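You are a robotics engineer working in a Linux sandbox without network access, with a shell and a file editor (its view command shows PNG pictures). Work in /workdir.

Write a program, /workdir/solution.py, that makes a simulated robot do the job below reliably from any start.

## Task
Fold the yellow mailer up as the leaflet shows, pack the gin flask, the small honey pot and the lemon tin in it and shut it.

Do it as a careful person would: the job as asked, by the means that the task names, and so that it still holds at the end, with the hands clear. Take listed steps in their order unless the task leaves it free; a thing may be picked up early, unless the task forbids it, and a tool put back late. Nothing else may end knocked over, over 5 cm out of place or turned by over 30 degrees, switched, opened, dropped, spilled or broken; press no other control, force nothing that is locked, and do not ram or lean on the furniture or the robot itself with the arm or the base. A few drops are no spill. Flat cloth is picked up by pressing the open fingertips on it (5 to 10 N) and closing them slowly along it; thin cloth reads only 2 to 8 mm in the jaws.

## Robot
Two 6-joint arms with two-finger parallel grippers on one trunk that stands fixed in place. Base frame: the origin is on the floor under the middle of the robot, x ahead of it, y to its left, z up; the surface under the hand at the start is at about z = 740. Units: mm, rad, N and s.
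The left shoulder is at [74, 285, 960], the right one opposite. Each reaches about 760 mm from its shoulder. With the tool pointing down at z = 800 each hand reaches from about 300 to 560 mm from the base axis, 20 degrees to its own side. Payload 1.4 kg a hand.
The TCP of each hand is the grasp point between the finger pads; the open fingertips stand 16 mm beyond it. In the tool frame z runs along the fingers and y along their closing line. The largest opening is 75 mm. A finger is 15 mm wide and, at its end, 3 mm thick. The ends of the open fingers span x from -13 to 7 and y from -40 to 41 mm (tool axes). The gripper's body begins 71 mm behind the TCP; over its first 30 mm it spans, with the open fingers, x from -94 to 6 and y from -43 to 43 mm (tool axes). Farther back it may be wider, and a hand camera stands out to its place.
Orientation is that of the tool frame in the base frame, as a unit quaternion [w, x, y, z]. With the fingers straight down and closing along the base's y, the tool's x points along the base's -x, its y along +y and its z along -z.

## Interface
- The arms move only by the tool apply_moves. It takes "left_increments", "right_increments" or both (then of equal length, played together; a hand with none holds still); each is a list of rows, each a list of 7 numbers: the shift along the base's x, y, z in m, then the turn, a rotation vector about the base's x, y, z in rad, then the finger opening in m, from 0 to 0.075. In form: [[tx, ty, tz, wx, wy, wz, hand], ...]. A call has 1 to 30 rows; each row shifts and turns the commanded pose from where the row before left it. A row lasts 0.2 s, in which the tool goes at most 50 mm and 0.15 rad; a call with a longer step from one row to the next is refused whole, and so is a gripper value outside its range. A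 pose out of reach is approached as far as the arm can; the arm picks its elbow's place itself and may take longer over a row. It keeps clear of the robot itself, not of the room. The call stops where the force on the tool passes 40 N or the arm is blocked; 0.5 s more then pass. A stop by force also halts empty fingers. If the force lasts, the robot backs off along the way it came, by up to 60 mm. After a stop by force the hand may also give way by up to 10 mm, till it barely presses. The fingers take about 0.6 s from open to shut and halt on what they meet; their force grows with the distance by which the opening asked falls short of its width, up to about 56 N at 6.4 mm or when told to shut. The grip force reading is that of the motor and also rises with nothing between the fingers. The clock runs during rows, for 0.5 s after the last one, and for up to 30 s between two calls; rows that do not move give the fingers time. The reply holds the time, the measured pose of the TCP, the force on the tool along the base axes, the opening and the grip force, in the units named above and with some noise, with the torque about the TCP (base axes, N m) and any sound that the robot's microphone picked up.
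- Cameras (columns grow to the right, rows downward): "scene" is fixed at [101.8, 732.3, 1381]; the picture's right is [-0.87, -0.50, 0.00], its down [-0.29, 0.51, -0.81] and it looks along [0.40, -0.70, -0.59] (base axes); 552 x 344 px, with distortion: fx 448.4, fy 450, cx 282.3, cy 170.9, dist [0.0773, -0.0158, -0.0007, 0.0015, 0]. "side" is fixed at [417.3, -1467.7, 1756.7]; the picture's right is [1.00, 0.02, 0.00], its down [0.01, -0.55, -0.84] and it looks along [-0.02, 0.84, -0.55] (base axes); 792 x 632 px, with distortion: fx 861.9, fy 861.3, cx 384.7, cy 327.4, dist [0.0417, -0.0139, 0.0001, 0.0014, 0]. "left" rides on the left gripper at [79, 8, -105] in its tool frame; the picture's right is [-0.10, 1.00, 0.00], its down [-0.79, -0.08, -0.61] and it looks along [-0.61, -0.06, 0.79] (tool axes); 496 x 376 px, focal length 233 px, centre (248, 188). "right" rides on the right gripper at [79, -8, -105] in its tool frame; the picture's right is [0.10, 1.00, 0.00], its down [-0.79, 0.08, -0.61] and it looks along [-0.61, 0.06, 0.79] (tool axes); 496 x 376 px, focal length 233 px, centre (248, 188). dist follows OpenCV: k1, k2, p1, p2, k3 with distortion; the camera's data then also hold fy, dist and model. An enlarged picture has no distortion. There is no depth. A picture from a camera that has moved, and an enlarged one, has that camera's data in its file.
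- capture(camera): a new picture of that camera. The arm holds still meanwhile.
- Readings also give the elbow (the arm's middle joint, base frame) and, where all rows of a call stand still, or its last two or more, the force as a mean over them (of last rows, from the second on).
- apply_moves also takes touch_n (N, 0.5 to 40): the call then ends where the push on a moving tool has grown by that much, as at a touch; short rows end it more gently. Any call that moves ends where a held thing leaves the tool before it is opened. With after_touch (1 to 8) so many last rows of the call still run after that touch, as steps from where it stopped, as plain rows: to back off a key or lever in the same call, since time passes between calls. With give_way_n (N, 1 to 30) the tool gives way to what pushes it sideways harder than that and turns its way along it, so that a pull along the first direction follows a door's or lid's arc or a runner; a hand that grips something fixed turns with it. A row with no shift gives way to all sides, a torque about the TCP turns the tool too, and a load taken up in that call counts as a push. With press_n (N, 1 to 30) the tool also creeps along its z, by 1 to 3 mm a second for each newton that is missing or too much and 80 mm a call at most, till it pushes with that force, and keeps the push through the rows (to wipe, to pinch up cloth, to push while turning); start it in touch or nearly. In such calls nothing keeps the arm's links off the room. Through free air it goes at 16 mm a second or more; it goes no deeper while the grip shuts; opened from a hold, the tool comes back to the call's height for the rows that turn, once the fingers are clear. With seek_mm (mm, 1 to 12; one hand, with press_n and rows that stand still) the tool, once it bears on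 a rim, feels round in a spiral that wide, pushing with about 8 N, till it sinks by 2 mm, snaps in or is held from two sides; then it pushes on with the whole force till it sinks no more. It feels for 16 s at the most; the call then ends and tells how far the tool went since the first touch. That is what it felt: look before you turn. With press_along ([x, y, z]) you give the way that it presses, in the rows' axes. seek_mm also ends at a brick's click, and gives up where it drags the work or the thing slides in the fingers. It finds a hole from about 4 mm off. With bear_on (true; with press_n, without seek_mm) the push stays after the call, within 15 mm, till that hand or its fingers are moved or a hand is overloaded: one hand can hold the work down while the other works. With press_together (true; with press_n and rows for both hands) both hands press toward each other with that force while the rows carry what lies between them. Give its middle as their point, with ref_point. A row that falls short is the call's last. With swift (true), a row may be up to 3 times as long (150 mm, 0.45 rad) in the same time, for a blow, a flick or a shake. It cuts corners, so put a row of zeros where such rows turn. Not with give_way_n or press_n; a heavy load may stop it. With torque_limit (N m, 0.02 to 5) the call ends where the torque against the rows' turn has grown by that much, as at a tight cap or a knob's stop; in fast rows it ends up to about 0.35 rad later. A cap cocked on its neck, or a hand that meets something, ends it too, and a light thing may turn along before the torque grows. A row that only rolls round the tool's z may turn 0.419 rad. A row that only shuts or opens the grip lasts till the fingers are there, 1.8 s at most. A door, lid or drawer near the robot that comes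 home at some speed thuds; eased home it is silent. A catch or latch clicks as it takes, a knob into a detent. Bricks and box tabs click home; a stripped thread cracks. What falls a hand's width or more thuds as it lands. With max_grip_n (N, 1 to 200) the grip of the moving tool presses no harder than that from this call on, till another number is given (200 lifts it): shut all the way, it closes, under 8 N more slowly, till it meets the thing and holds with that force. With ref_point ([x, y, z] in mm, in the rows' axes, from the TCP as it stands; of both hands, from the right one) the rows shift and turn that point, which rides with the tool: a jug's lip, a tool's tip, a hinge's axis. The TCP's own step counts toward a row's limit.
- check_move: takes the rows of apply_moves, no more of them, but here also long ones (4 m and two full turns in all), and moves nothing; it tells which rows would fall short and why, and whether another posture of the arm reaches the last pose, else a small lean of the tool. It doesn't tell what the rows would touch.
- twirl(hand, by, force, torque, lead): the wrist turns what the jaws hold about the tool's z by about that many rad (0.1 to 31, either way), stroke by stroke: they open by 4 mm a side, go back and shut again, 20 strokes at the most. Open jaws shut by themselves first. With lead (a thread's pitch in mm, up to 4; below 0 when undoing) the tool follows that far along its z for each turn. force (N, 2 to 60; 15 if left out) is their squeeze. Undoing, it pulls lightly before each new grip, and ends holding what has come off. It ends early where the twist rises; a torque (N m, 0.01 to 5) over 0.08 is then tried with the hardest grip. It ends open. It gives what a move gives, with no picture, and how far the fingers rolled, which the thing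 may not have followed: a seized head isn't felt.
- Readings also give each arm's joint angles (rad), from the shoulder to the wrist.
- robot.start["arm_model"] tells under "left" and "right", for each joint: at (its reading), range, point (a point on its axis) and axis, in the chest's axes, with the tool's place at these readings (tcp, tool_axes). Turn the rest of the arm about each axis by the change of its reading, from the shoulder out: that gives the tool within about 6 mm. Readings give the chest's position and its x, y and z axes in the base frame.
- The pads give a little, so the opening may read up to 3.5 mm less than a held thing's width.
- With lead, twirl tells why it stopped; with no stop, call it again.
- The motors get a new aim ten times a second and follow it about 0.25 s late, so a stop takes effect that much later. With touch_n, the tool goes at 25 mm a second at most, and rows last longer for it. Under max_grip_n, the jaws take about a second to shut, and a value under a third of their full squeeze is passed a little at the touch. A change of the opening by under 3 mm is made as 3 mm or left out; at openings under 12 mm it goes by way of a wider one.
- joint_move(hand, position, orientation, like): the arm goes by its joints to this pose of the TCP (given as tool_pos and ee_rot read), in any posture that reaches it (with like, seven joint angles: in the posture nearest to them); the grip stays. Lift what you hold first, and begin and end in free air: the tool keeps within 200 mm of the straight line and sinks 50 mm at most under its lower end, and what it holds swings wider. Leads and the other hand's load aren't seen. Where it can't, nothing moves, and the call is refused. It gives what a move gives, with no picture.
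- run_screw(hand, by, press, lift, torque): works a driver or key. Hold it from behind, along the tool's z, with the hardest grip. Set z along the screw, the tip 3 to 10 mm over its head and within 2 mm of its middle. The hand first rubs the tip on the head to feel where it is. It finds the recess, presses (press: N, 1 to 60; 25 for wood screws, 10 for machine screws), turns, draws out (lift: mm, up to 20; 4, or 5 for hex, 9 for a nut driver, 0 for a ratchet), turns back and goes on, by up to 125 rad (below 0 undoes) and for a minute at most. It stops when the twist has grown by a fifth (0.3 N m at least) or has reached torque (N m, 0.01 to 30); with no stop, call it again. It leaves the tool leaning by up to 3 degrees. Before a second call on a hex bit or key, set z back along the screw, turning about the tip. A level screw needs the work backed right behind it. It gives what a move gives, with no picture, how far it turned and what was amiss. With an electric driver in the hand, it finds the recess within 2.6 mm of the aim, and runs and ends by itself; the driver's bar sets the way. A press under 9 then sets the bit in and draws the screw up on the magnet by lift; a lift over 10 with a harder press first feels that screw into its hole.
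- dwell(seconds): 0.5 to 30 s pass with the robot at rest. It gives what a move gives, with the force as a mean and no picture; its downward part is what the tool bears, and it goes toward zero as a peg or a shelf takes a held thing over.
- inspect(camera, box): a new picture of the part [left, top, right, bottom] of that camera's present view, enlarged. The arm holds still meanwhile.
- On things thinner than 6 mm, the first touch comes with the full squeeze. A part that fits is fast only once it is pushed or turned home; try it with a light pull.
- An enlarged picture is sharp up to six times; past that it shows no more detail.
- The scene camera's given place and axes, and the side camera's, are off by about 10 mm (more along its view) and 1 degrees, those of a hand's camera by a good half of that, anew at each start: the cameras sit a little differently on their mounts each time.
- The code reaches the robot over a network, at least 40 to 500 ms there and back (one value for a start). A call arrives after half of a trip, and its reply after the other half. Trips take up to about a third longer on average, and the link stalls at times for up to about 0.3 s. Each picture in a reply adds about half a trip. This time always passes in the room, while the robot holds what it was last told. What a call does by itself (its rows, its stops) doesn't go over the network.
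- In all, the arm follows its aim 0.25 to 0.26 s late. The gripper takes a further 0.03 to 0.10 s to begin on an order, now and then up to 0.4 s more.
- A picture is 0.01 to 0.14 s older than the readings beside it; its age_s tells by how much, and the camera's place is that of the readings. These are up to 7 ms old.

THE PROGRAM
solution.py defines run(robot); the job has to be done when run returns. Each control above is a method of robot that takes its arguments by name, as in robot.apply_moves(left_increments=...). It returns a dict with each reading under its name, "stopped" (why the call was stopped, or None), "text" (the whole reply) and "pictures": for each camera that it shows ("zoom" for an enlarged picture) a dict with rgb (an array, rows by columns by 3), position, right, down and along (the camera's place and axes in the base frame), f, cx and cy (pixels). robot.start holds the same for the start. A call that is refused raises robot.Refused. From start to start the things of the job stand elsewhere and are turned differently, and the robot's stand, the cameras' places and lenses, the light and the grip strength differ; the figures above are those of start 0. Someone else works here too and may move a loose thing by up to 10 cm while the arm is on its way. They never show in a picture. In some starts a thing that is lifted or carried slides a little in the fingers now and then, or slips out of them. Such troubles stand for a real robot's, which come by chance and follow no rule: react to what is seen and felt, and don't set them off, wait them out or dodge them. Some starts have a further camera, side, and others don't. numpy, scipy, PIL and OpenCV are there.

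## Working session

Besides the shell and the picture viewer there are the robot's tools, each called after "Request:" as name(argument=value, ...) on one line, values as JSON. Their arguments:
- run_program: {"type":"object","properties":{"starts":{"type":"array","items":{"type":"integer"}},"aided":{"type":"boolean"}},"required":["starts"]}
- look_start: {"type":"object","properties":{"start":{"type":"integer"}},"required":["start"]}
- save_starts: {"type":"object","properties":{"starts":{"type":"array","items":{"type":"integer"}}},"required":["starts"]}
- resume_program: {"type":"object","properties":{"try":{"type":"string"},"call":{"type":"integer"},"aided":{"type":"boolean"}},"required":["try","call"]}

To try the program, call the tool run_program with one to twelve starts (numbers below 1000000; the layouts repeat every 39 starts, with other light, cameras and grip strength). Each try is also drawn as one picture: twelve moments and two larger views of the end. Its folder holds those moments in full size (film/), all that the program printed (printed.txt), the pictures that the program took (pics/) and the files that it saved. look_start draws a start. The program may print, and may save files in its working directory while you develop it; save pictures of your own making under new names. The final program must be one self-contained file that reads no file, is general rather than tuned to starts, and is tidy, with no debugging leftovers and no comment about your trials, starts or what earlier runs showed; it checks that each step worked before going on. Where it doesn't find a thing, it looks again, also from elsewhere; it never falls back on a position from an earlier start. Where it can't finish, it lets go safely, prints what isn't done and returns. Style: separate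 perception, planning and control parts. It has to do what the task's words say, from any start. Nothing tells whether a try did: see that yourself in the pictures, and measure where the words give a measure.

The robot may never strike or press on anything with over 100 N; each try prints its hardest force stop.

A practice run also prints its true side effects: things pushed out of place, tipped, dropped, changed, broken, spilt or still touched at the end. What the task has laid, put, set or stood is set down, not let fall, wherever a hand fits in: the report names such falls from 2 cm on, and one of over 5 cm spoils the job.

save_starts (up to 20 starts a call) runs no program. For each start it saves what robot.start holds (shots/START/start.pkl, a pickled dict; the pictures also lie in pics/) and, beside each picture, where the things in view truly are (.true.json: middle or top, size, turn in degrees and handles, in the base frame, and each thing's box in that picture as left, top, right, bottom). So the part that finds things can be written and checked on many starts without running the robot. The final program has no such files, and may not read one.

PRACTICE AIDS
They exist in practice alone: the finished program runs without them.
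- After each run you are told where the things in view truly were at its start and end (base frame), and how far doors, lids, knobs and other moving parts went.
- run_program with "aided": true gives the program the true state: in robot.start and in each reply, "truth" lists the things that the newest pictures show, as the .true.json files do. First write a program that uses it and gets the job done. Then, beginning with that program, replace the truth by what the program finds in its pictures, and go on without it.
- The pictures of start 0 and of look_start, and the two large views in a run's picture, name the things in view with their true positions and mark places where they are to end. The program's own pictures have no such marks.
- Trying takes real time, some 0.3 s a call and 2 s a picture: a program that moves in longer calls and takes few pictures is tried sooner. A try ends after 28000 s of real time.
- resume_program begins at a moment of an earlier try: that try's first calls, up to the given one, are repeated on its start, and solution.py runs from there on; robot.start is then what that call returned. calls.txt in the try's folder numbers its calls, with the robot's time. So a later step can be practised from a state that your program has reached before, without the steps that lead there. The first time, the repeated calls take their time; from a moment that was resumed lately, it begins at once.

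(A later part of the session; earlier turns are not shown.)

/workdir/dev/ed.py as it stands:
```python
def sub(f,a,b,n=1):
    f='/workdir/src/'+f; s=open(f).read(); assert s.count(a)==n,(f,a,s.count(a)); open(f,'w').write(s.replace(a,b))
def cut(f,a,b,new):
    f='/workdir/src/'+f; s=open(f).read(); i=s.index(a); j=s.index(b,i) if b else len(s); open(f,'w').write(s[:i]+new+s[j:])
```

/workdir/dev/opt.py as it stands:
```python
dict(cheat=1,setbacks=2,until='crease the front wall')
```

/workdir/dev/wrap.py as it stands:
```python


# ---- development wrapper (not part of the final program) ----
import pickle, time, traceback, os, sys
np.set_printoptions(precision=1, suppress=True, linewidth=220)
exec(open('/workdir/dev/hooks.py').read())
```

```bash
cd /workdir
cat runs/095_start38/log.txt | cut -c1-170; grep -v "look" runs/095_start7/log.txt | cut -c1-170;  grep -v "look" runs/095_start12/log.txt | cut -c1-170 | tail -12
```

```text
48 SURVEY [338.1  25.1 -88. ] [ 194.  734. -561.  561.] [array([536.9, 144.1])] flask:[411. 331.]e4 pot:[ 251. -265.]e2 tin:[ 553. -181.]e0
48 DO crease_ear s=1 e=1 f=1 w=-1 p=0 0.0s
  51 v20 look press_base:1 l q0.96/149 d[ 3. -1.  0.] err[ 2.8 -0.6  0.1] 
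  55 v21 look scoop:1789 r q0.93/83 d[-3.1  1.9  0.1] err[-0.4  1.2  0.1] 
 67 v23 STOCK q0.96 [338.  25. -88.] err[0.1 0.3 0. ]  | feR=96
67 DO crease_ear s=1 e=1 f=1 w=1 p=0 0.0s
  69 v24 look press_base:1 l q0.94/158 d[ 3.3 -0.7  0. ] err[ 3.3 -0.4  0.1] 
  73 v25 look scoop:1789 r q0.95/60 d[-3.9  2.8 -0.1] err[-0.6  2.4 -0. ] 
 87 v27 STOCK q0.97 [338.  25. -88.] err[ 0.1 -0.7  0.2]  | feR=96 beR=97
87 DO crease_ear s=-1 e=-1 f=1 w=-1 p=0 0.0s
  89 v28 look press_base:1 r q0.95/196 d[-1.2 -0.4  0. ] err[-1.1 -1.1  0.2] 
  92 v29 look scoop:1789 l q0.93/85 d[ 1.5  1.4 -0. ] err[0.4 0.3 0.2] 
95 STOP None ["left hand out of reach, approached as far as the arm can: row 4 (row 4: the arm would meet the robot's body; short by 3.0 mm and 0.017 rad)"] scoop:1795<cr
PRINT Setback while trying to crease the ears and flaps: a row fell short.
   at ['crease_ear:1811', 'scoop:1795', 'move:1588', 'move:1357'] feR=96 beR=97
 103 v31 STOCK q0.97 [312. -20. -92.] err[ 0.9 -0.2 -0.1]  | feR=90 beR=89
103 DO park s=1 n=pot g=[75. 10.] t=[ 380. -375.] y=15.0 0.2s
104 STOP None ["right hand out of reach, approached as far as the arm can: row 20 (row 20: the arm would meet the robot's body; short by 9.0 mm and 0.017 rad)"] pick:1738
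PRINT Setback while trying to crease the ears and flaps: a row fell short.
   at ['park:1762', 'pick:1738', 'travel:1384', 'play:66'] feR=90 beR=89
 112 v33 STOCK q0.97 [312. -19. -92.] err[ 0.1 -0.1 -0.1]  | feR=90 beR=89
END calls 112 cpu 8 clock None
44 SURVEY [515.  -80.8 146.5] [ 245.  788. -606.  546.] [array([581.1, 126.6])] flask:[467. 212.]e3 pot:[ 621. -291.]e3 tin:[ 506. -382.]e2
44 DO crease_ear s=1 e=-1 f=-1 w=-1 p=30 b=[90 35] 0.1s
 72 v27 STOCK q0.98 [515. -81. 147.] err[ 0.8  0.1 -0.1]  | beL=98
72 DO slide_by_ear s=1 e=-1 f=-1 w=-1 p=10 p=[410. -25. 183.] 0.4s
 89 v31 STOCK q0.98 [406. -23. 183.] err[1.1 1.  0.1]  | beL=90
89 DO park s=-1 n=flask g=[ 0 10] t=[380. 375.] y=0 0.2s
 106 v34 STOCK q0.98 [406. -22. 183.] err[0.9 0.7 0.1]  | beL=90
106 DO slide_by_ear s=-1 e=-1 f=1 w=1 p=30 p=[410. -25. 270.] 0.1s
PRINT Setback while trying to crease the ears and flaps: the left hand cannot reach.
   at ['slide_by_ear:1860', 'pinch_ear:1838', 'move:1588', 'move:1354'] beL=90
 120 v37 STOCK q0.98 [406. -22. 183.] err[0.7 0.7 0.2]  | beL=90
120 DO slide_by_ear s=-1 e=-1 f=1 w=1 p=30 p=[410. -25. 270.] 0.1s
 140 v42 STOCK q0.97 [408. -26. 271.] err[ 0.3  0.4 -0. ]  | beL=89
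140 DO crease_ear s=1 e=1 f=1 w=-1 p=0 0.0s
 160 v46 STOCK q0.97 [408. -26. 270.] err[ 0.4  0.5 -0.1]  | feR=97 beL=89
160 DO crease_ear s=1 e=1 f=1 w=1 p=0 0.1s
 181 v50 STOCK q0.98 [408. -26. 271.] err[ 0.4 -0.2  0. ]  | feR=97 beR=97 beL=89
181 DO crease_ear s=-1 e=-1 f=1 w=-1 p=0 0.0s
 201 v54 STOCK q0.97 [409. -26. 271.] err[ 0.4 -0.1  0. ]  | feR=97 beR=97 feL=98 beL=89
201 DO crease_flap s=1 p=0 0.0s
 219 v58 STOCK q0.97 [409. -26. 271.] err[ 0.6  0.1 -0. ]  | feR=97 beR=97 tR=13 feL=98 beL=89
219 DO crease_flap s=-1 p=0 0.0s
 237 v62 STOCK q0.97 [409. -26. 271.] err[ 0.4 -0.  -0. ]  | feR=97 beR=97 tR=13 feL=98 beL=89
237 DO crease_flap s=-1 p=0 0.0s
 255 v66 STOCK q0.97 [409. -26. 270.] err[ 0.4  0.1 -0.1]  | feR=97 beR=97 tR=13 feL=98 beL=89
255 DO crease_flap s=-1 p=0 0.0s
 273 v70 STOCK q0.97 [409. -26. 271.] err[0.4 0.2 0.1]  | feR=97 beR=97 tR=13 feL=98 beL=89 tL=11
END calls 273 cpu 16 clock None
 109 v34 STOCK q0.97 [407.   2. -90.] err[ 0.1 -0.3 -0.2]  | beR=89
109 DO crease_ear s=1 e=1 f=1 w=-1 p=0 0.0s
 127 v38 STOCK q0.97 [407.   2. -90.] err[-0.5 -0.4 -0.2]  | feR=95 beR=89
127 DO crease_ear s=-1 e=-1 f=1 w=-1 p=0 0.0s
 144 v42 STOCK q0.97 [407.   2. -90.] err[-0.3  0.  -0.2]  | feR=95 beR=89 feL=95
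144 DO crease_ear s=-1 e=-1 f=1 w=1 p=0 0.0s
 164 v46 STOCK q0.97 [407.   2. -90.] err[-0.2 -1.4 -0.2]  | feR=95 beR=89 feL=95 beL=95
164 DO crease_flap s=1 p=0 0.0s
 180 v50 STOCK q0.97 [407.   2. -90.] err[-0.1 -1.  -0.1]  | feR=95 beR=89 tR=10 feL=95 beL=95
180 DO crease_flap s=-1 p=0 0.0s
 198 v54 STOCK q0.97 [408.   2. -90.] err[-0.2 -0.7 -0.2]  | feR=95 beR=89 tR=10 feL=95 beL=95 tL=13
END calls 198 cpu 12 clock None
```

```bash
cd /workdir; wc -l src/*.py dev/*.py; cat build.sh; cat dev/opt.py; cat src/00* src/10_geometry.py src/20_arm.py 2>/dev/null
```

```text
   115 src/10_geometry.py
   108 src/20_arm.py
   155 src/30_mailer.py
   381 src/40_vision.py
    50 src/42_track.py
   149 src/45_find.py
   302 src/50_plan.py
   364 src/60_control.py
   102 src/70_survey.py
    42 src/72_things.py
    95 src/74_flat.py
   157 src/76_walls.py
   143 src/90_job.py
    96 dev/base.py
   181 dev/ctl.py
    22 dev/dry.py
     4 dev/ed.py
    76 dev/exp.py
   115 dev/hooks.py
    32 dev/lib.py
    93 dev/model.py
     7 dev/off.py
   307 dev/ops.py
     1 dev/opt.py
    11 dev/plot.py
    28 dev/sim.py
    27 dev/truth.py
     6 dev/wrap.py
  3169 total
#!/bin/bash
cd /workdir; cat src/*.py > solution.py
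[ "$1" = final ] || cat dev/wrap.py >> solution.py
python3 -c "import ast;ast.parse(open('solution.py').read())"
dict(cheat=1,setbacks=2,until='crease the front wall')
"""Fold the yellow mailer, pack the gin flask, the honey pot and the lemon tin, and shut it.

The file has five parts: models, perception, planning, control, and the skills that make the job.
Lengths are in mm, forces in N, joint angles in rad and all other angles in degrees.
"""
import contextlib
import copy
import itertools
from dataclasses import dataclass, field, replace
from functools import partial

import cv2
import numpy as np
from scipy.spatial.transform import Rotation

# ======================================================================================
# Models: geometry
# ======================================================================================

TABLE = 740.0
X, Y, Z = np.eye(3)
RIGHT, LEFT = 1, -1
NAMES = {RIGHT: 'right', LEFT: 'left'}


class Setback(Exception):
    """A step did not go as planned; the job looks again and carries on from what it finds."""


class Infeasible(Setback):
    """A move is out of reach or would hit something."""


def vec(*values):
    return np.array(values, float)


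def norm(v):
    return np.linalg.norm(v, axis=-1)


def unit(v):
    v = np.asarray(v, float)
    return v / np.maximum(norm(v), 1e-9)[..., None]


def sin(degrees):
    return np.sin(np.radians(degrees))


def cos(degrees):
    return np.cos(np.radians(degrees))


def bearing(x, y):
    return np.degrees(np.arctan2(y, x))


def wrap(degrees):
    return (degrees + 180) % 360 - 180


def spin(axis, radians):
    """Rotation matrices about a unit axis, one for each angle."""
    x, y, z = axis
    k = np.array([[0, -z, y], [z, 0, -x], [-y, x, 0]], float)
    angle = np.asarray(radians, float)[..., None, None]
    return np.eye(3) + np.sin(angle) * k + (1 - np.cos(angle)) * (k @ k)


def about(axis, degrees):
    return spin(axis, np.radians(degrees))


def rotation_of(vector):
    return spin(unit(vector), norm(vector))


def vector_of(rotation):
    return Rotation.from_matrix(rotation).as_rotvec()


def axes(z, x):
    """The tool orientation with its fingers along z and its camera toward x."""
    z = unit(z)
    x = unit(x - z * (x @ z))
    return np.column_stack([x, np.cross(z, x), z])


def tool(yaw=0, pitch=0, roll=0):
    """Fingers down and camera toward the robot; then rolled left, pitched forward and yawed."""
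    return about(Z, yaw) @ about(Y, -pitch) @ about(X, roll) @ np.diag([-1., 1, -1])


def between(keys, counts):
    """Rows that lead from each key row to the next in so many steps."""
    keys = np.array(keys, float)
    return [a + (b - a) * (i + 1) / n for a, b, n in zip(keys, keys[1:], counts) for i in range(n)]


@dataclass
class Block:
    """An oriented box that stands for something solid."""
    name: str
    centre: np.ndarray
    half: np.ndarray
    turn: np.ndarray = field(default_factory=lambda: np.eye(3))

    def distance(self, points):
        outside = np.abs((points - self.centre) @ self.turn) - self.half
        return norm(np.maximum(outside, 0)) + np.minimum(outside.max(-1), 0)

    def corners(self):
        return np.array(list(itertools.product((-1, 1), repeat=3))) * self.half @ self.turn.T + self.centre


# ======================================================================================
# Models: the robot
# ======================================================================================

TIP = 16.0
OPEN = 75.0
TRUNK = Block('trunk', vec(0, 0, 638), vec(150, 420, 200))


def hull_spheres():
    """Spheres round a hand and forearm: link, finger, x, y, z, radius, and pairs in y."""
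    single = [(0, 0, -44, 0, -116, 30), (0, 0, -44, 0, -151, 31), (0, 0, -44, 0, -186, 32),
              (0, 0, 87, 0, -132, 18), (0, 0, 45, 0, -132, 8), (0, 0, 10, 0, -132, 8),
              (0, 0, -85, 0, -111, 14), (1, 0, 70, 0, -76, 34), (1, 0, 35, 0, -72, 30),
              (1, 0, 65, 0, -45, 32), (1, 0, -4, 0, -3, 47), (2, 0, -45, 0, 20, 45),
              (2, 0, -100, 0, 35, 42), (2, 0, -160, 0, 40, 42)]
    paired = [(0, 1, 0, 1, -5, 5), (0, 1, -3, 2, -15, 7), (0, 1, -8, 3, -26, 11), (0, 1, -12, 5, -51, 15),
              (0, 1, -45, 8, -61, 13), (0, 1, -85, 6, -71, 12), (0, 1, -5, 10, -74, 12),
              (0, 0, -5, 28, -88, 15), (0, 0, -84, 30, -88, 15), (0, 0, -44, 28, -88, 15),
              (1, 0, 9, 8, 0, 42)]
    paired = np.array(paired, float)
    return np.vstack([single, paired, paired * [1, -1, 1, -1, 1, 1]])


HULL = hull_spheres()
RADII = HULL[:, 5]
FINGER = HULL[:, 1] != 0


class Arm:
    """Closed-form kinematics of one arm. Poses are those of the point between the fingertips."""
    JOINTS = [0, 1, 3, 4, 5, 6]
    LOW = vec(-2.583, -1.536, 0.035, -1.536, 0.035, -2.059)
    HIGH = vec(3.019, 2.059, 3.054, 1.536, 3.107, 2.059)
    UPPER, FORE, BEND, WRIST = 264.0, np.hypot(60, 245), np.arctan2(60, 245), 74.0
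    HAND = vec(44, 0, 166.35 + TIP)

    def __init__(self, side):
        self.side = side
        self.name = NAMES[side]
        self.foot = vec(60, -300 * side, 960)
        self.flange = about(X, -90 * side)
        mount = axes(vec(-0.6092, 0.0596 * side, 0.7907), vec(0.0973 * side, 0.9953, 0))
        self.camera = vec(79.3, -7.8 * side, -104 - TIP), mount

    def chain(self, q):
        """Fingertip place and axes, and a point on and the direction of each joint's axis."""
        q = np.asarray(q, float)
        plane = spin(Z, self.side * q[..., 0])
        out, across = plane[..., 0], plane[..., 1]

        def link(length, angle):
            return length * (out * np.sin(angle)[..., None] + Z * np.cos(angle)[..., None])

        shoulder = self.foot + 20 * out
        elbow = shoulder + link(self.UPPER, q[..., 1])
        knuckle = elbow + link(self.FORE, q[..., 1] + q[..., 2] - self.BEND)
        wrist = knuckle + link(self.WRIST, q[..., 1:4].sum(-1))
        head = plane @ spin(Y, q[..., 1:4].sum(-1))
        hand = head @ spin(X, self.side * q[..., 4])
        turn = hand @ spin(Y, q[..., 5]) @ self.flange
        points = np.stack([shoulder - 20 * out, shoulder, elbow, knuckle, wrist, wrist], -2)
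        directions = np.stack([self.side * plane[..., 2], across, across, across,
                               self.side * head[..., 0], hand[..., 1]], -2)
        return wrist + turn @ self.HAND, turn, points, directions

    def pose(self, q):
        return self.chain(q)[:2]

    def solve(self, place, turn):
        """Joint angles for these poses, and how far (rad) the worst joint is inside its range."""
        wrist = place - turn @ self.HAND - self.foot
        heading = np.arctan2(wrist[..., 1], wrist[..., 0])
        m = spin(Z, -heading) @ turn @ self.flange.T
        pitch = np.arctan2(self.side * m[..., 0, 1], self.side * m[..., 2, 1])
        roll = np.arctan2(self.side * m[..., 1, 0], -self.side * m[..., 1, 2])
        out = norm(wrist[..., :2]) - 20 - self.WRIST * np.sin(pitch)
        up = wrist[..., 2] - self.WRIST * np.cos(pitch)
        stretch = (out ** 2 + up ** 2 - self.UPPER ** 2 - self.FORE ** 2) / (2 * self.UPPER * self.FORE)
        bend = np.arccos(np.clip(stretch, -1, 1))
        lean = np.arctan2(out, up) - np.arctan2(self.FORE * np.sin(bend), self.UPPER + self.FORE * np.cos(bend))
        nod = (pitch - lean - bend - self.BEND + np.pi) % (2 * np.pi) - np.pi
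        q = np.stack([self.side * heading, lean, bend + self.BEND, nod,
                      np.arccos(np.clip(m[..., 1, 1], -1, 1)), roll], -1)
        room = np.minimum(q - self.LOW, self.HIGH - q).min(-1)
        return q, np.minimum(np.minimum(room, 3 * (0.99 - stretch)), np.sin(q[..., 4]) - 0.15)

    def levers(self, q, point=None):
        """How each joint moves a point of the hand (by default the fingertips), in mm per rad."""
        place, _, points, directions = self.chain(q)
        return np.cross(directions, (place if point is None else point)[..., None, :] - points)

    def spheres(self, q, width):
        """Centres of the hull spheres."""
        place, turn, points, directions = self.chain(q)
        across = directions[..., 3, :]
        links = [(place, turn)]
        for along in (-self.side * directions[..., 4, :], unit(points[..., 3, :] - points[..., 2, :])):
            links.append((points[..., 3, :], np.stack([along, across, np.cross(along, across)], -1)))
        local = HULL[:, 2:5] + np.asarray(width, float)[..., None, None] / 2 * HULL[:, 1:2] * Y
        link = HULL[:, 0].astype(int)
        origins, turns = np.stack([a for a, _ in links], -2), np.stack([b for _, b in links], -3)
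        return origins[..., link, :] + (turns[..., link, :, :] @ local[..., None])[..., 0]


ARMS = {side: Arm(side) for side in NAMES}
```

```bash
cd /workdir; cat src/30_mailer.py src/50_plan.py
```

```text
# ======================================================================================
# Models: the mailer and the things that go in it
# ======================================================================================

CARD = 3.0
ENDS = {RIGHT: 'R', LEFT: 'L'}


def mailer_panels():
    """Each panel of the flat blank: parent, point and axis of its crease, and outline.

    The mailer's frame lies in the middle of its base, x toward the right wall, y toward the lid.
    """
    def whole(half):
        return half + [(-x, y) for x, y in half[::-1]]

    ear = [(90, 57.4), (136, 57.4), (139, 60.8), (139, 93), (114.5, 108), (90, 109.3)]
    wing = [(82, 114), (92, 117), (102.5, 125.3), (129.6, 158.3), (129.6, 192.7), (82, 209.6)]
    tuck = [(76.6, 216.7), (76.6, 249), (75, 256.5), (70.7, 263), (64.2, 267.3), (56.6, 268.8)]
    panels = {
        'base': (None, (0, 0), (1, 0), whole([(93.3, -54), (93.3, 54)])),
        'front': ('base', (0, -54), (-1, 0), whole([(90, -54), (90, -111.2), (10.5, -111.2), (7.4, -103.8), (1, -100.7)])),
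        'back': ('base', (0, 54), (1, 0), whole([(90, 54), (90, 112)])),
        'lid': ('back', (0, 112), (1, 0), whole([(82, 112), (82, 216.7)])),
        'tuck': ('lid', (0, 216.7), (1, 0), whole(tuck))}
    for side, end in ENDS.items():
        for name, parent, crease, outline in (
                ('front ear', 'front', 90, [(x, -y) for x, y in ear]),
                ('back ear', 'back', 90, ear),
                ('outer', 'base', 93.3, [(93.3, -55.2), (151.3, -55.2), (151.3, 55.2), (93.3, 55.2)]),
                ('top', 'outer' + end, 151.3, [(151.3, -51.2), (158.2, -51), (158.2, 51), (151.3, 51.2)]),
                ('inner', 'top' + end, 158.2, [(158.2, -51), (213, -48.3), (213, 48.3), (158.2, 51)]),
                ('wing', 'lid', 82, wing)):
            panels[name + end] = (parent, (side * crease, 0), (0, -side), [(side * x, y) for x, y in outline])
    return {name: (parent, vec(*point, 0), vec(*axis, 0), np.array([(x, y, 0.) for x, y in outline]))
            for name, (parent, point, axis, outline) in panels.items()}


PANELS = mailer_panels()
CREASES = list(PANELS)[1:]
EARS = [name for name in CREASES if 'ear' in name]


def panel_grid(outline):
    """Points spread evenly over a panel."""
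    cells = itertools.product(*(np.arange(a + 6, b, 22) for a, b in zip(outline.min(0)[:2], outline.max(0)[:2])))
    return np.array([(*cell, 0) for cell in cells if cv2.pointPolygonTest(outline[:, :2].astype('f4'), cell, False) > 0])


GRIDS = {name: panel_grid(panel[3]) for name, panel in PANELS.items()}


def lineage(name):
    """The panel and all that it hangs on, down to the base."""
    return [] if name == 'base' else [name] + lineage(PANELS[name][0])


def folded(name, angles):
    """Axes and origin, in the mailer's frame, of a panel's flat coordinates at these crease angles."""
    parent, point, axis, _ = PANELS[name]
    if parent is None:
        return np.eye(3), np.zeros(3)
    turn, origin = folded(parent, angles)
    fold = about(axis, angles.get(name, 0))
    return turn @ fold, origin + turn @ (point - fold @ point)


@dataclass
class Mailer:
    """Where the mailer lies and how far each crease is folded."""
    x: float
    y: float
    yaw: float
    angles: dict = field(default_factory=lambda: dict.fromkeys(CREASES, 0.))

    @property
    def centre(self):
        return vec(self.x, self.y, TABLE + CARD / 2)

    @property
    def turn(self):
        return about(Z, self.yaw)

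    @property
    def pose(self):
        return vec(self.x, self.y, self.yaw)

    def at(self, x, y, yaw):
        return Mailer(x, y, yaw, dict(self.angles))

    def bent(self, angles):
        return Mailer(self.x, self.y, self.yaw, {**self.angles, **angles})

    def local(self, points):
        return (points - self.centre) @ self.turn

    def frames(self):
        """Axes and origin of every panel's flat coordinates in the base frame."""
        frames = {'base': (self.turn, self.centre)}
        for name in CREASES:
            parent, point, axis, _ = PANELS[name]
            turn, origin = frames[parent]
            fold = about(axis, self.angles[name])
            frames[name] = turn @ fold, origin + turn @ (point - fold @ point)
        return frames

    def outlines(self):
        return [PANELS[name][3] @ turn.T + origin for name, (turn, origin) in self.frames().items()]

    def grid(self):
        return np.vstack([GRIDS[name] @ turn.T + origin for name, (turn, origin) in self.frames().items()])

    def rim(self):
        """Points round all panels, for keeping the card clear of other things."""
        return np.vstack([np.vstack([o, (o + np.roll(o, 1, 0)) / 2]) for o in self.outlines()] + [self.grid()])

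    def blocks(self):
        blocks = []
        for name, (turn, origin) in self.frames().items():
            low, high = PANELS[name][3].min(0), PANELS[name][3].max(0)
            blocks.append(Block(name, origin + turn @ (low + high) / 2, (high - low + CARD * Z) / 2, turn))
        return blocks


SIZES = {'flask': vec(108, 54, 23), 'pot': vec(41, 41, 33), 'tin': vec(52, 52, 19)}


@dataclass
class Thing:
    """One of the things to pack, by the middle of its foot; the flask's cap points along its yaw."""
    name: str
    x: float
    y: float
    yaw: float = 0.
    floor: float = TABLE

    @property
    def foot(self):
        return vec(self.x, self.y, self.floor)

    @property
    def size(self):
        return SIZES[self.name]

    def block(self):
        return Block(self.name, self.foot + self.size[2] / 2 * Z, self.size / 2, about(Z, self.yaw))


def leaflet_block(x, y, yaw, width=420):
    """The leaning leaflet and its prop, by the corner on the counter at the robot's right."""
    turn = about(Z, yaw) @ about(Y, 36)
    half = vec(70, width / 2, 165)
    return Block('leaflet', vec(x, y, TABLE) + turn @ half, half, turn)


# ======================================================================================
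# Planning: what stands where, and free ways between
# ======================================================================================

@dataclass
class World:
    """All that is known about the counter."""
    mailer: Mailer = None
    things: dict = field(default_factory=dict)
    fixtures: list = field(default_factory=list)
    counter: tuple = (150., 900., -700., 700.)
    done: set = field(default_factory=set)

    def on_counter(self, points, margin):
        front, back, right, left = self.counter
        x, y = points[..., 0], points[..., 1]
        return (x > front + margin) & (x < back - margin) & (y > right + margin) & (y < left - margin)

    def solids(self, mailer=True, but=None):
        blocks = self.fixtures + [thing.block() for name, thing in self.things.items() if name != but]
        return blocks + (self.mailer.blocks() if mailer and self.mailer else [])


def clearance(centres, radii, blocks):
    """For each set of spheres, the gap to the nearest block."""
    if not blocks:
        return np.full(centres.shape[:-2], 1e3)
    turns = np.array([block.turn for block in blocks], 'f4')
    origins = np.array([block.centre @ block.turn for block in blocks], 'f4').ravel()
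    halves = np.array([block.half for block in blocks], 'f4').ravel()
    local = centres.reshape(-1, 3).astype('f4') @ np.hstack(turns) - origins
    outside = np.maximum(np.abs(local) - halves, 0).reshape(*centres.shape[:-1], -1, 3)
    return (np.sqrt(np.einsum('...i,...i', outside, outside).min(-1)) - radii).min(-1)


def arm_gap(a, b):
    """The gap between the hulls of the two arms."""
    squares = (a * a).sum(-1)[..., :, None] + (b * b).sum(-1)[..., None, :] - 2 * a @ np.swapaxes(b, -1, -2)
    return (np.sqrt(np.maximum(squares, 0)) - RADII[:, None] - RADII).min((-1, -2))


def body_gap(arm, centres):
    """The gap that a hand has to spare toward the robot's trunk, its own column and the counter."""
    column = norm(centres[..., HULL[:, 0] == 0, :2] - arm.foot[:2]).min(-1) - 130
    counter = (centres[..., ~FINGER, 2] - RADII[~FINGER]).min(-1) - TABLE - 2
    return np.minimum(np.minimum(column, counter), clearance(centres, RADII, [TRUNK]) - 15)


class Router:
    """Finds a way for one arm, straight in its joints or over a few stops, that touches nothing."""
    MARGIN = 14

    def __init__(self, arm, width, blocks, other, load=None):
        self.arm, self.width, self.blocks, self.other, self.load = arm, width, blocks, other, load

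    def gaps(self, q):
        centres = self.arm.spheres(q, self.width)
        gap = np.minimum(clearance(centres, RADII, self.blocks), (centres[..., 2] - RADII).min(-1) - TABLE)
        if self.load is not None:
            place, turn = self.arm.pose(q)
            carried = place[..., None, :] + self.load[:, :3] @ np.swapaxes(turn, -1, -2)
            gap = np.minimum(gap, clearance(carried, self.load[:, 3], self.blocks))
            gap = np.minimum(gap, (carried[..., 2] - self.load[:, 3]).min(-1) - TABLE)
        return np.minimum(gap, np.minimum(body_gap(self.arm, centres), arm_gap(centres, self.other) - 8) + 8)

    def line(self, a, b):
        count = int(np.abs(b - a) @ vec(420, 450, 350, 230, 190, 90) / 26) + 1
        return a + (b - a) * np.linspace(0, 1, count + 1)[:, None]

    def route(self, start, end):
        """Joint angles from start to end, or None."""
        ends = np.array([start, end])
        places, turns = self.arm.pose(ends)
        tight = self.gaps(ends)

        def free(a, b):
            q = self.line(a, b)
            away = norm(self.arm.pose(q)[0][:, None] - places)
            return (self.gaps(q) >= np.minimum(self.MARGIN, (tight - 2 + 0.15 * away).min(1))).all()

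        if free(start, end):
            return [end]
        exits = []
        for q, place, turn, forward in zip(ends, places, turns, (True, False)):
            shifts = [h * Z for h in (50, 110, 180)] + [h * Z - d * turn[:, 2] for d, h in ((60, 0), (60, 70), (110, 0))]
            stops, room = self.arm.solve(place + np.array(shifts), np.array([turn] * len(shifts)))
            exits.append([q] + [stop for stop in stops[room > 0.02] if (free(q, stop) if forward else free(stop, q))])
        pairs = sorted(itertools.product(*exits), key=lambda p: norm(p[0] - start) + norm(p[1] - p[0]) + norm(end - p[1]))
        for a, b in pairs[1:14]:
            if free(a, b):
                return [a, b, end]
        random = np.random.default_rng(0)
        stops = (start + end) / 2 + random.normal(size=(120, 6)) * vec(0.35, 0.35, 0.35, 0.4, 0.35, 0.4)
        stops = stops[self.arm.solve(*self.arm.pose(stops))[1] > 0.05]
        stops = stops[self.gaps(stops) > 2 * self.MARGIN]
        for stop in sorted(stops, key=lambda q: norm(q - start) + norm(q - end))[:12]:
            a = next((q for q in exits[0] if free(q, stop)), None)
            b = None if a is None else next((q for q in exits[1] if free(stop, q)), None)
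            if b is not None:
                return [a, stop, b, end]
        return None


def viewpoints(arm, target, turns, distances):
    """Hand poses whose camera sees the target in the free upper part of its picture."""
    turns = np.array([turn for turn in turns for _ in distances])
    reach = np.tile(distances, len(turns) // len(distances))[:, None]
    places = target - reach * (turns @ unit(vec(-0.4, 0, 1))) - turns @ arm.camera[0]
    return places, turns

def attitudes(side, yaw, pitch):
    """Hand orientations to look from, those nearest to the given one first."""
    triples = itertools.product((0, 30, -30, 50, 70, 90, -60), (10, 25, 40, -10), (0, 25, -25))
    triples = sorted(triples, key=lambda t: abs(t[0] - yaw) + 1.5 * abs(t[1] - pitch) + 1.5 * abs(t[2]))
    return [tool(side * yaw, pitch, side * roll) for yaw, pitch, roll in triples]


# ======================================================================================
# Planning: where to lay the mailer and the things
# ======================================================================================

def pose_gap(a, b):
    """How far apart two poses of the mailer are, roughly in mm at its rim."""
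    return norm(a[..., :2] - b[..., :2]) + 3 * np.abs(wrap(a[..., 2] - b[..., 2]))


def pose_line(a, b):
    """Poses that lead from a to b."""
    change = np.r_[b[:2] - a[:2], wrap(b[2] - a[2])]
    return a + change * np.linspace(0, 1, int(pose_gap(a, b) / 22) + 2)[1:, None]


def placed(points, poses):
    """Points of the mailer's frame, at each of these poses."""
    return points @ np.swapaxes(about(Z, poses[:, 2]), 1, 2) + (poses * [1, 1, 0] + (TABLE + CARD / 2) * Z)[:, None]


def pose_room(world, poses):
    """The room that the mailer, folded as it is, has at each pose: to the fixtures and on the counter."""
    corners = np.vstack([np.vstack([o, (o + np.roll(o, 1, 0)) / 2]) for o in world.mailer.at(0, 0, 0).outlines()])
    rim = placed(corners - (TABLE + CARD / 2) * Z, poses)
    support = placed(PANELS['base'][3], poses)[..., 0].min(1) - world.counter[0] + 25
    return np.minimum(clearance(rim, 0, world.fixtures + [TRUNK]), support)


def poses_near(world, wanted):
    """The poses at which the mailer has room, those nearest to the wanted one first."""
    offsets = np.array(list(itertools.product(range(-60, 101, 20), range(-200, 121, 25), range(-40, 41, 10))), float)
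    poses = wanted + offsets
    poses = poses[np.argsort(pose_gap(poses, wanted) + 0.5 * np.abs(offsets[:, 0]))]
    for chunk in np.array_split(poses, 16):
        yield from chunk[pose_room(world, chunk) > 14]


def slides(world, target):
    """Ways to slide the mailer to a pose without meeting a fixture, as arrays of poses; the shortest first."""
    start = world.mailer.pose
    least = min(6, pose_room(world, start[None])[0] - 1)
    middle = pose_line(start, target)
    middle = middle[len(middle) // 2]
    stops = [middle + offset for offset in itertools.product(range(-120, 81, 40), range(-160, 161, 40), (-30, 0, 30))]
    stops += [np.r_[start[:2], target[2]], np.r_[target[:2], start[2]]]
    stops.sort(key=lambda stop: pose_gap(start, stop) + pose_gap(stop, target))
    for legs in [[target]] + [[stop, target] for stop in stops]:
        poses = np.vstack([pose_line(a, b) for a, b in zip([start] + legs, legs)])
        if pose_room(world, poses).min() >= least:
            yield poses


def grasp_of(thing, yaw, pitch):
    """The hand round a thing; for the flask, yaw counts from the way its cap points."""
    flask = thing.name == 'flask'
    middle = thing.foot + about(Z, thing.yaw) @ vec(-7 * flask, 0, thing.size[2] / 2 + 1)
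    return Goal(middle, tool(yaw + thing.yaw * flask, pitch), min(OPEN, thing.size[1] + 24), at=-6 * Z)


def grips_of(name, side, pitches):
    yaws = (0, 180) if name == 'flask' else side * vec(15, 45, -15, 75, -45, 105)
    return [(yaw, pitch) for pitch in pitches for yaw in yaws]


def load_of(thing, hand):
    """Spheres round a held thing, in the frame of the hand that has this pose."""
    block = replace(thing.block(), half=thing.size / 2 - 8)
    corners = block.corners()
    return np.insert((np.vstack([corners, (corners[:4] + corners[4:]) / 2]) - hand.place) @ hand.turn, 3, 8, 1)


def room_for(thing, swept):
    """The gap between a thing and some spheres."""
    return (thing.block().distance(swept[:, :3]) - swept[:, 3]).min(initial=1e3)


def parking_places(world, thing, swept, busy):
    """Free places for a thing, clear of the swept spheres and best well away from the busy point."""
    spots = np.array([(x, y, TABLE) for x in range(230, 600, 25) for y in range(-550, 551, 25)], float)
    spots = spots[world.on_counter(spots, 30 + thing.size[0] / 2)]
    radius = norm(thing.size[:2]) / 2
    spots = spots[clearance(spots[:, None] + 15 * Z, radius, world.solids(but=thing.name)) > 35]
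    cost = norm(spots - thing.foot) + np.abs(spots[:, 0] - 380) + 4 * np.maximum(370 - norm(spots[:, :2] - busy), 0)
    for spot in spots[np.argsort(cost)]:
        if (norm(swept[:, :2] - spot[:2]) - swept[:, 3]).min(initial=1e3) > radius + 20:
            yield spot


# ======================================================================================
# Planning: hand poses on the mailer, in its frame and for its right end
# ======================================================================================

@dataclass
class Goal:
    """A waypoint of a hand; what is left out stays. at is the point of the hand that goes to place."""
    place: np.ndarray = None
    turn: np.ndarray = None
    width: float = None
    force: np.ndarray = None
    at: np.ndarray = None

    def __post_init__(self):
        for name in ('place', 'force', 'at'):
            if getattr(self, name) is not None:
                setattr(self, name, np.asarray(getattr(self, name), float))

    def after(self, last):
        """This waypoint in full, for the point between the fingertips."""
        turn = last.turn if self.turn is None else self.turn
        place = last.place if self.place is None else self.place - (0 if self.at is None else turn @ self.at)
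        return Goal(place, turn, last.width if self.width is None else self.width,
                    last.force if self.force is None else self.force)

    def moved(self, shift, **changes):
        return replace(self, place=self.place + shift, **changes)

    def back(self, distance, **changes):
        """The same waypoint, drawn back along the fingers."""
        return self.moved(-distance * self.turn[:, 2], **changes)

    def swung(self, point, axis, degrees, **changes):
        turn = about(axis, degrees)
        return replace(self, place=point + turn @ (self.place - point), turn=turn @ self.turn, **changes)


NO_FORCE = np.zeros(3)


def resting(side):
    return Goal((320, -300 * side, 950), tool(0, 10), OPEN, NO_FORCE)


def facing(yaw=0, pitch=0, roll=0):
    """As tool, for a hand that faces the lid."""
    return tool(yaw + 90, pitch, roll)


def leaning(pitch, roll):
    return about(Y, roll) @ facing(0, pitch)


def on_panel(name, angles, point, along, camera, **rest):
    """Fingertips at a point of a panel's flat coordinates, with the fingers and the camera in its plane."""
    turn, origin = folded(name, angles)
    return Goal(origin + turn @ vec(*point), turn @ axes(vec(*along, 0), vec(*camera, 0)), **rest)


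def outside_of(name, angles, point, gap=CARD / 2):
    """A point just off a panel's outer face, and the direction that folds the panel further."""
    turn, origin = folded(name, angles)
    return origin + turn @ vec(*point, -gap), turn[:, 2]


def round_crease(crease, y, angle, radius, inward=0., onward=0., gap=0., **rest):
    """A fingertip on an arc about a crease along y, pushing toward the crease and along the arc."""
    out, ahead = vec(cos(angle), 0, sin(angle)), vec(-sin(angle), 0, cos(angle))
    return Goal(vec(crease, y, 0) + radius * out - gap * ahead, force=onward * ahead - inward * out, **rest)


def on_ear(wall, rise, fold, pitch, along=26, up=24):
    """A pinch on the upright ear of the front (-1) or back (1) wall, which has risen by some degrees."""
    place = (90 + up * cos(fold), wall * (54 + along * cos(rise) - up * sin(rise)), along * sin(rise) + up * cos(rise))
    return Goal(place, facing(0, pitch), 30, at=-2 * Z)


def on_front_wall(rise, slant, width=None):
    """A pinch on the front wall's free edge, with the hand slanted toward the wall's end."""
    return on_panel('front', {'front': rise}, (55, -96, 0), (-sin(slant), cos(slant)), (1, 0), width=width)


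def on_inner_wall(outer, top, inner, radius, gap=CARD / 2):
    return outside_of('innerR', {'outerR': outer, 'topR': top, 'innerR': inner}, (158.2 + radius, 0), gap)


def outer_tip_at(place, roll, width, **rest):
    """The outer finger's lowest corner at a place beside the middle of a side wall."""
    return Goal(np.asarray(place) - 4 * Y, leaning(35, roll), width, at=(5, -width / 2, 0), **rest)


def astride_wall(outer, inner, **rest):
    """The outer fingertip at one place and the inner one at another."""
    span = inner - np.asarray(outer)
    return outer_tip_at(outer, bearing(-span[0], span[2]), norm(span), **rest)
```

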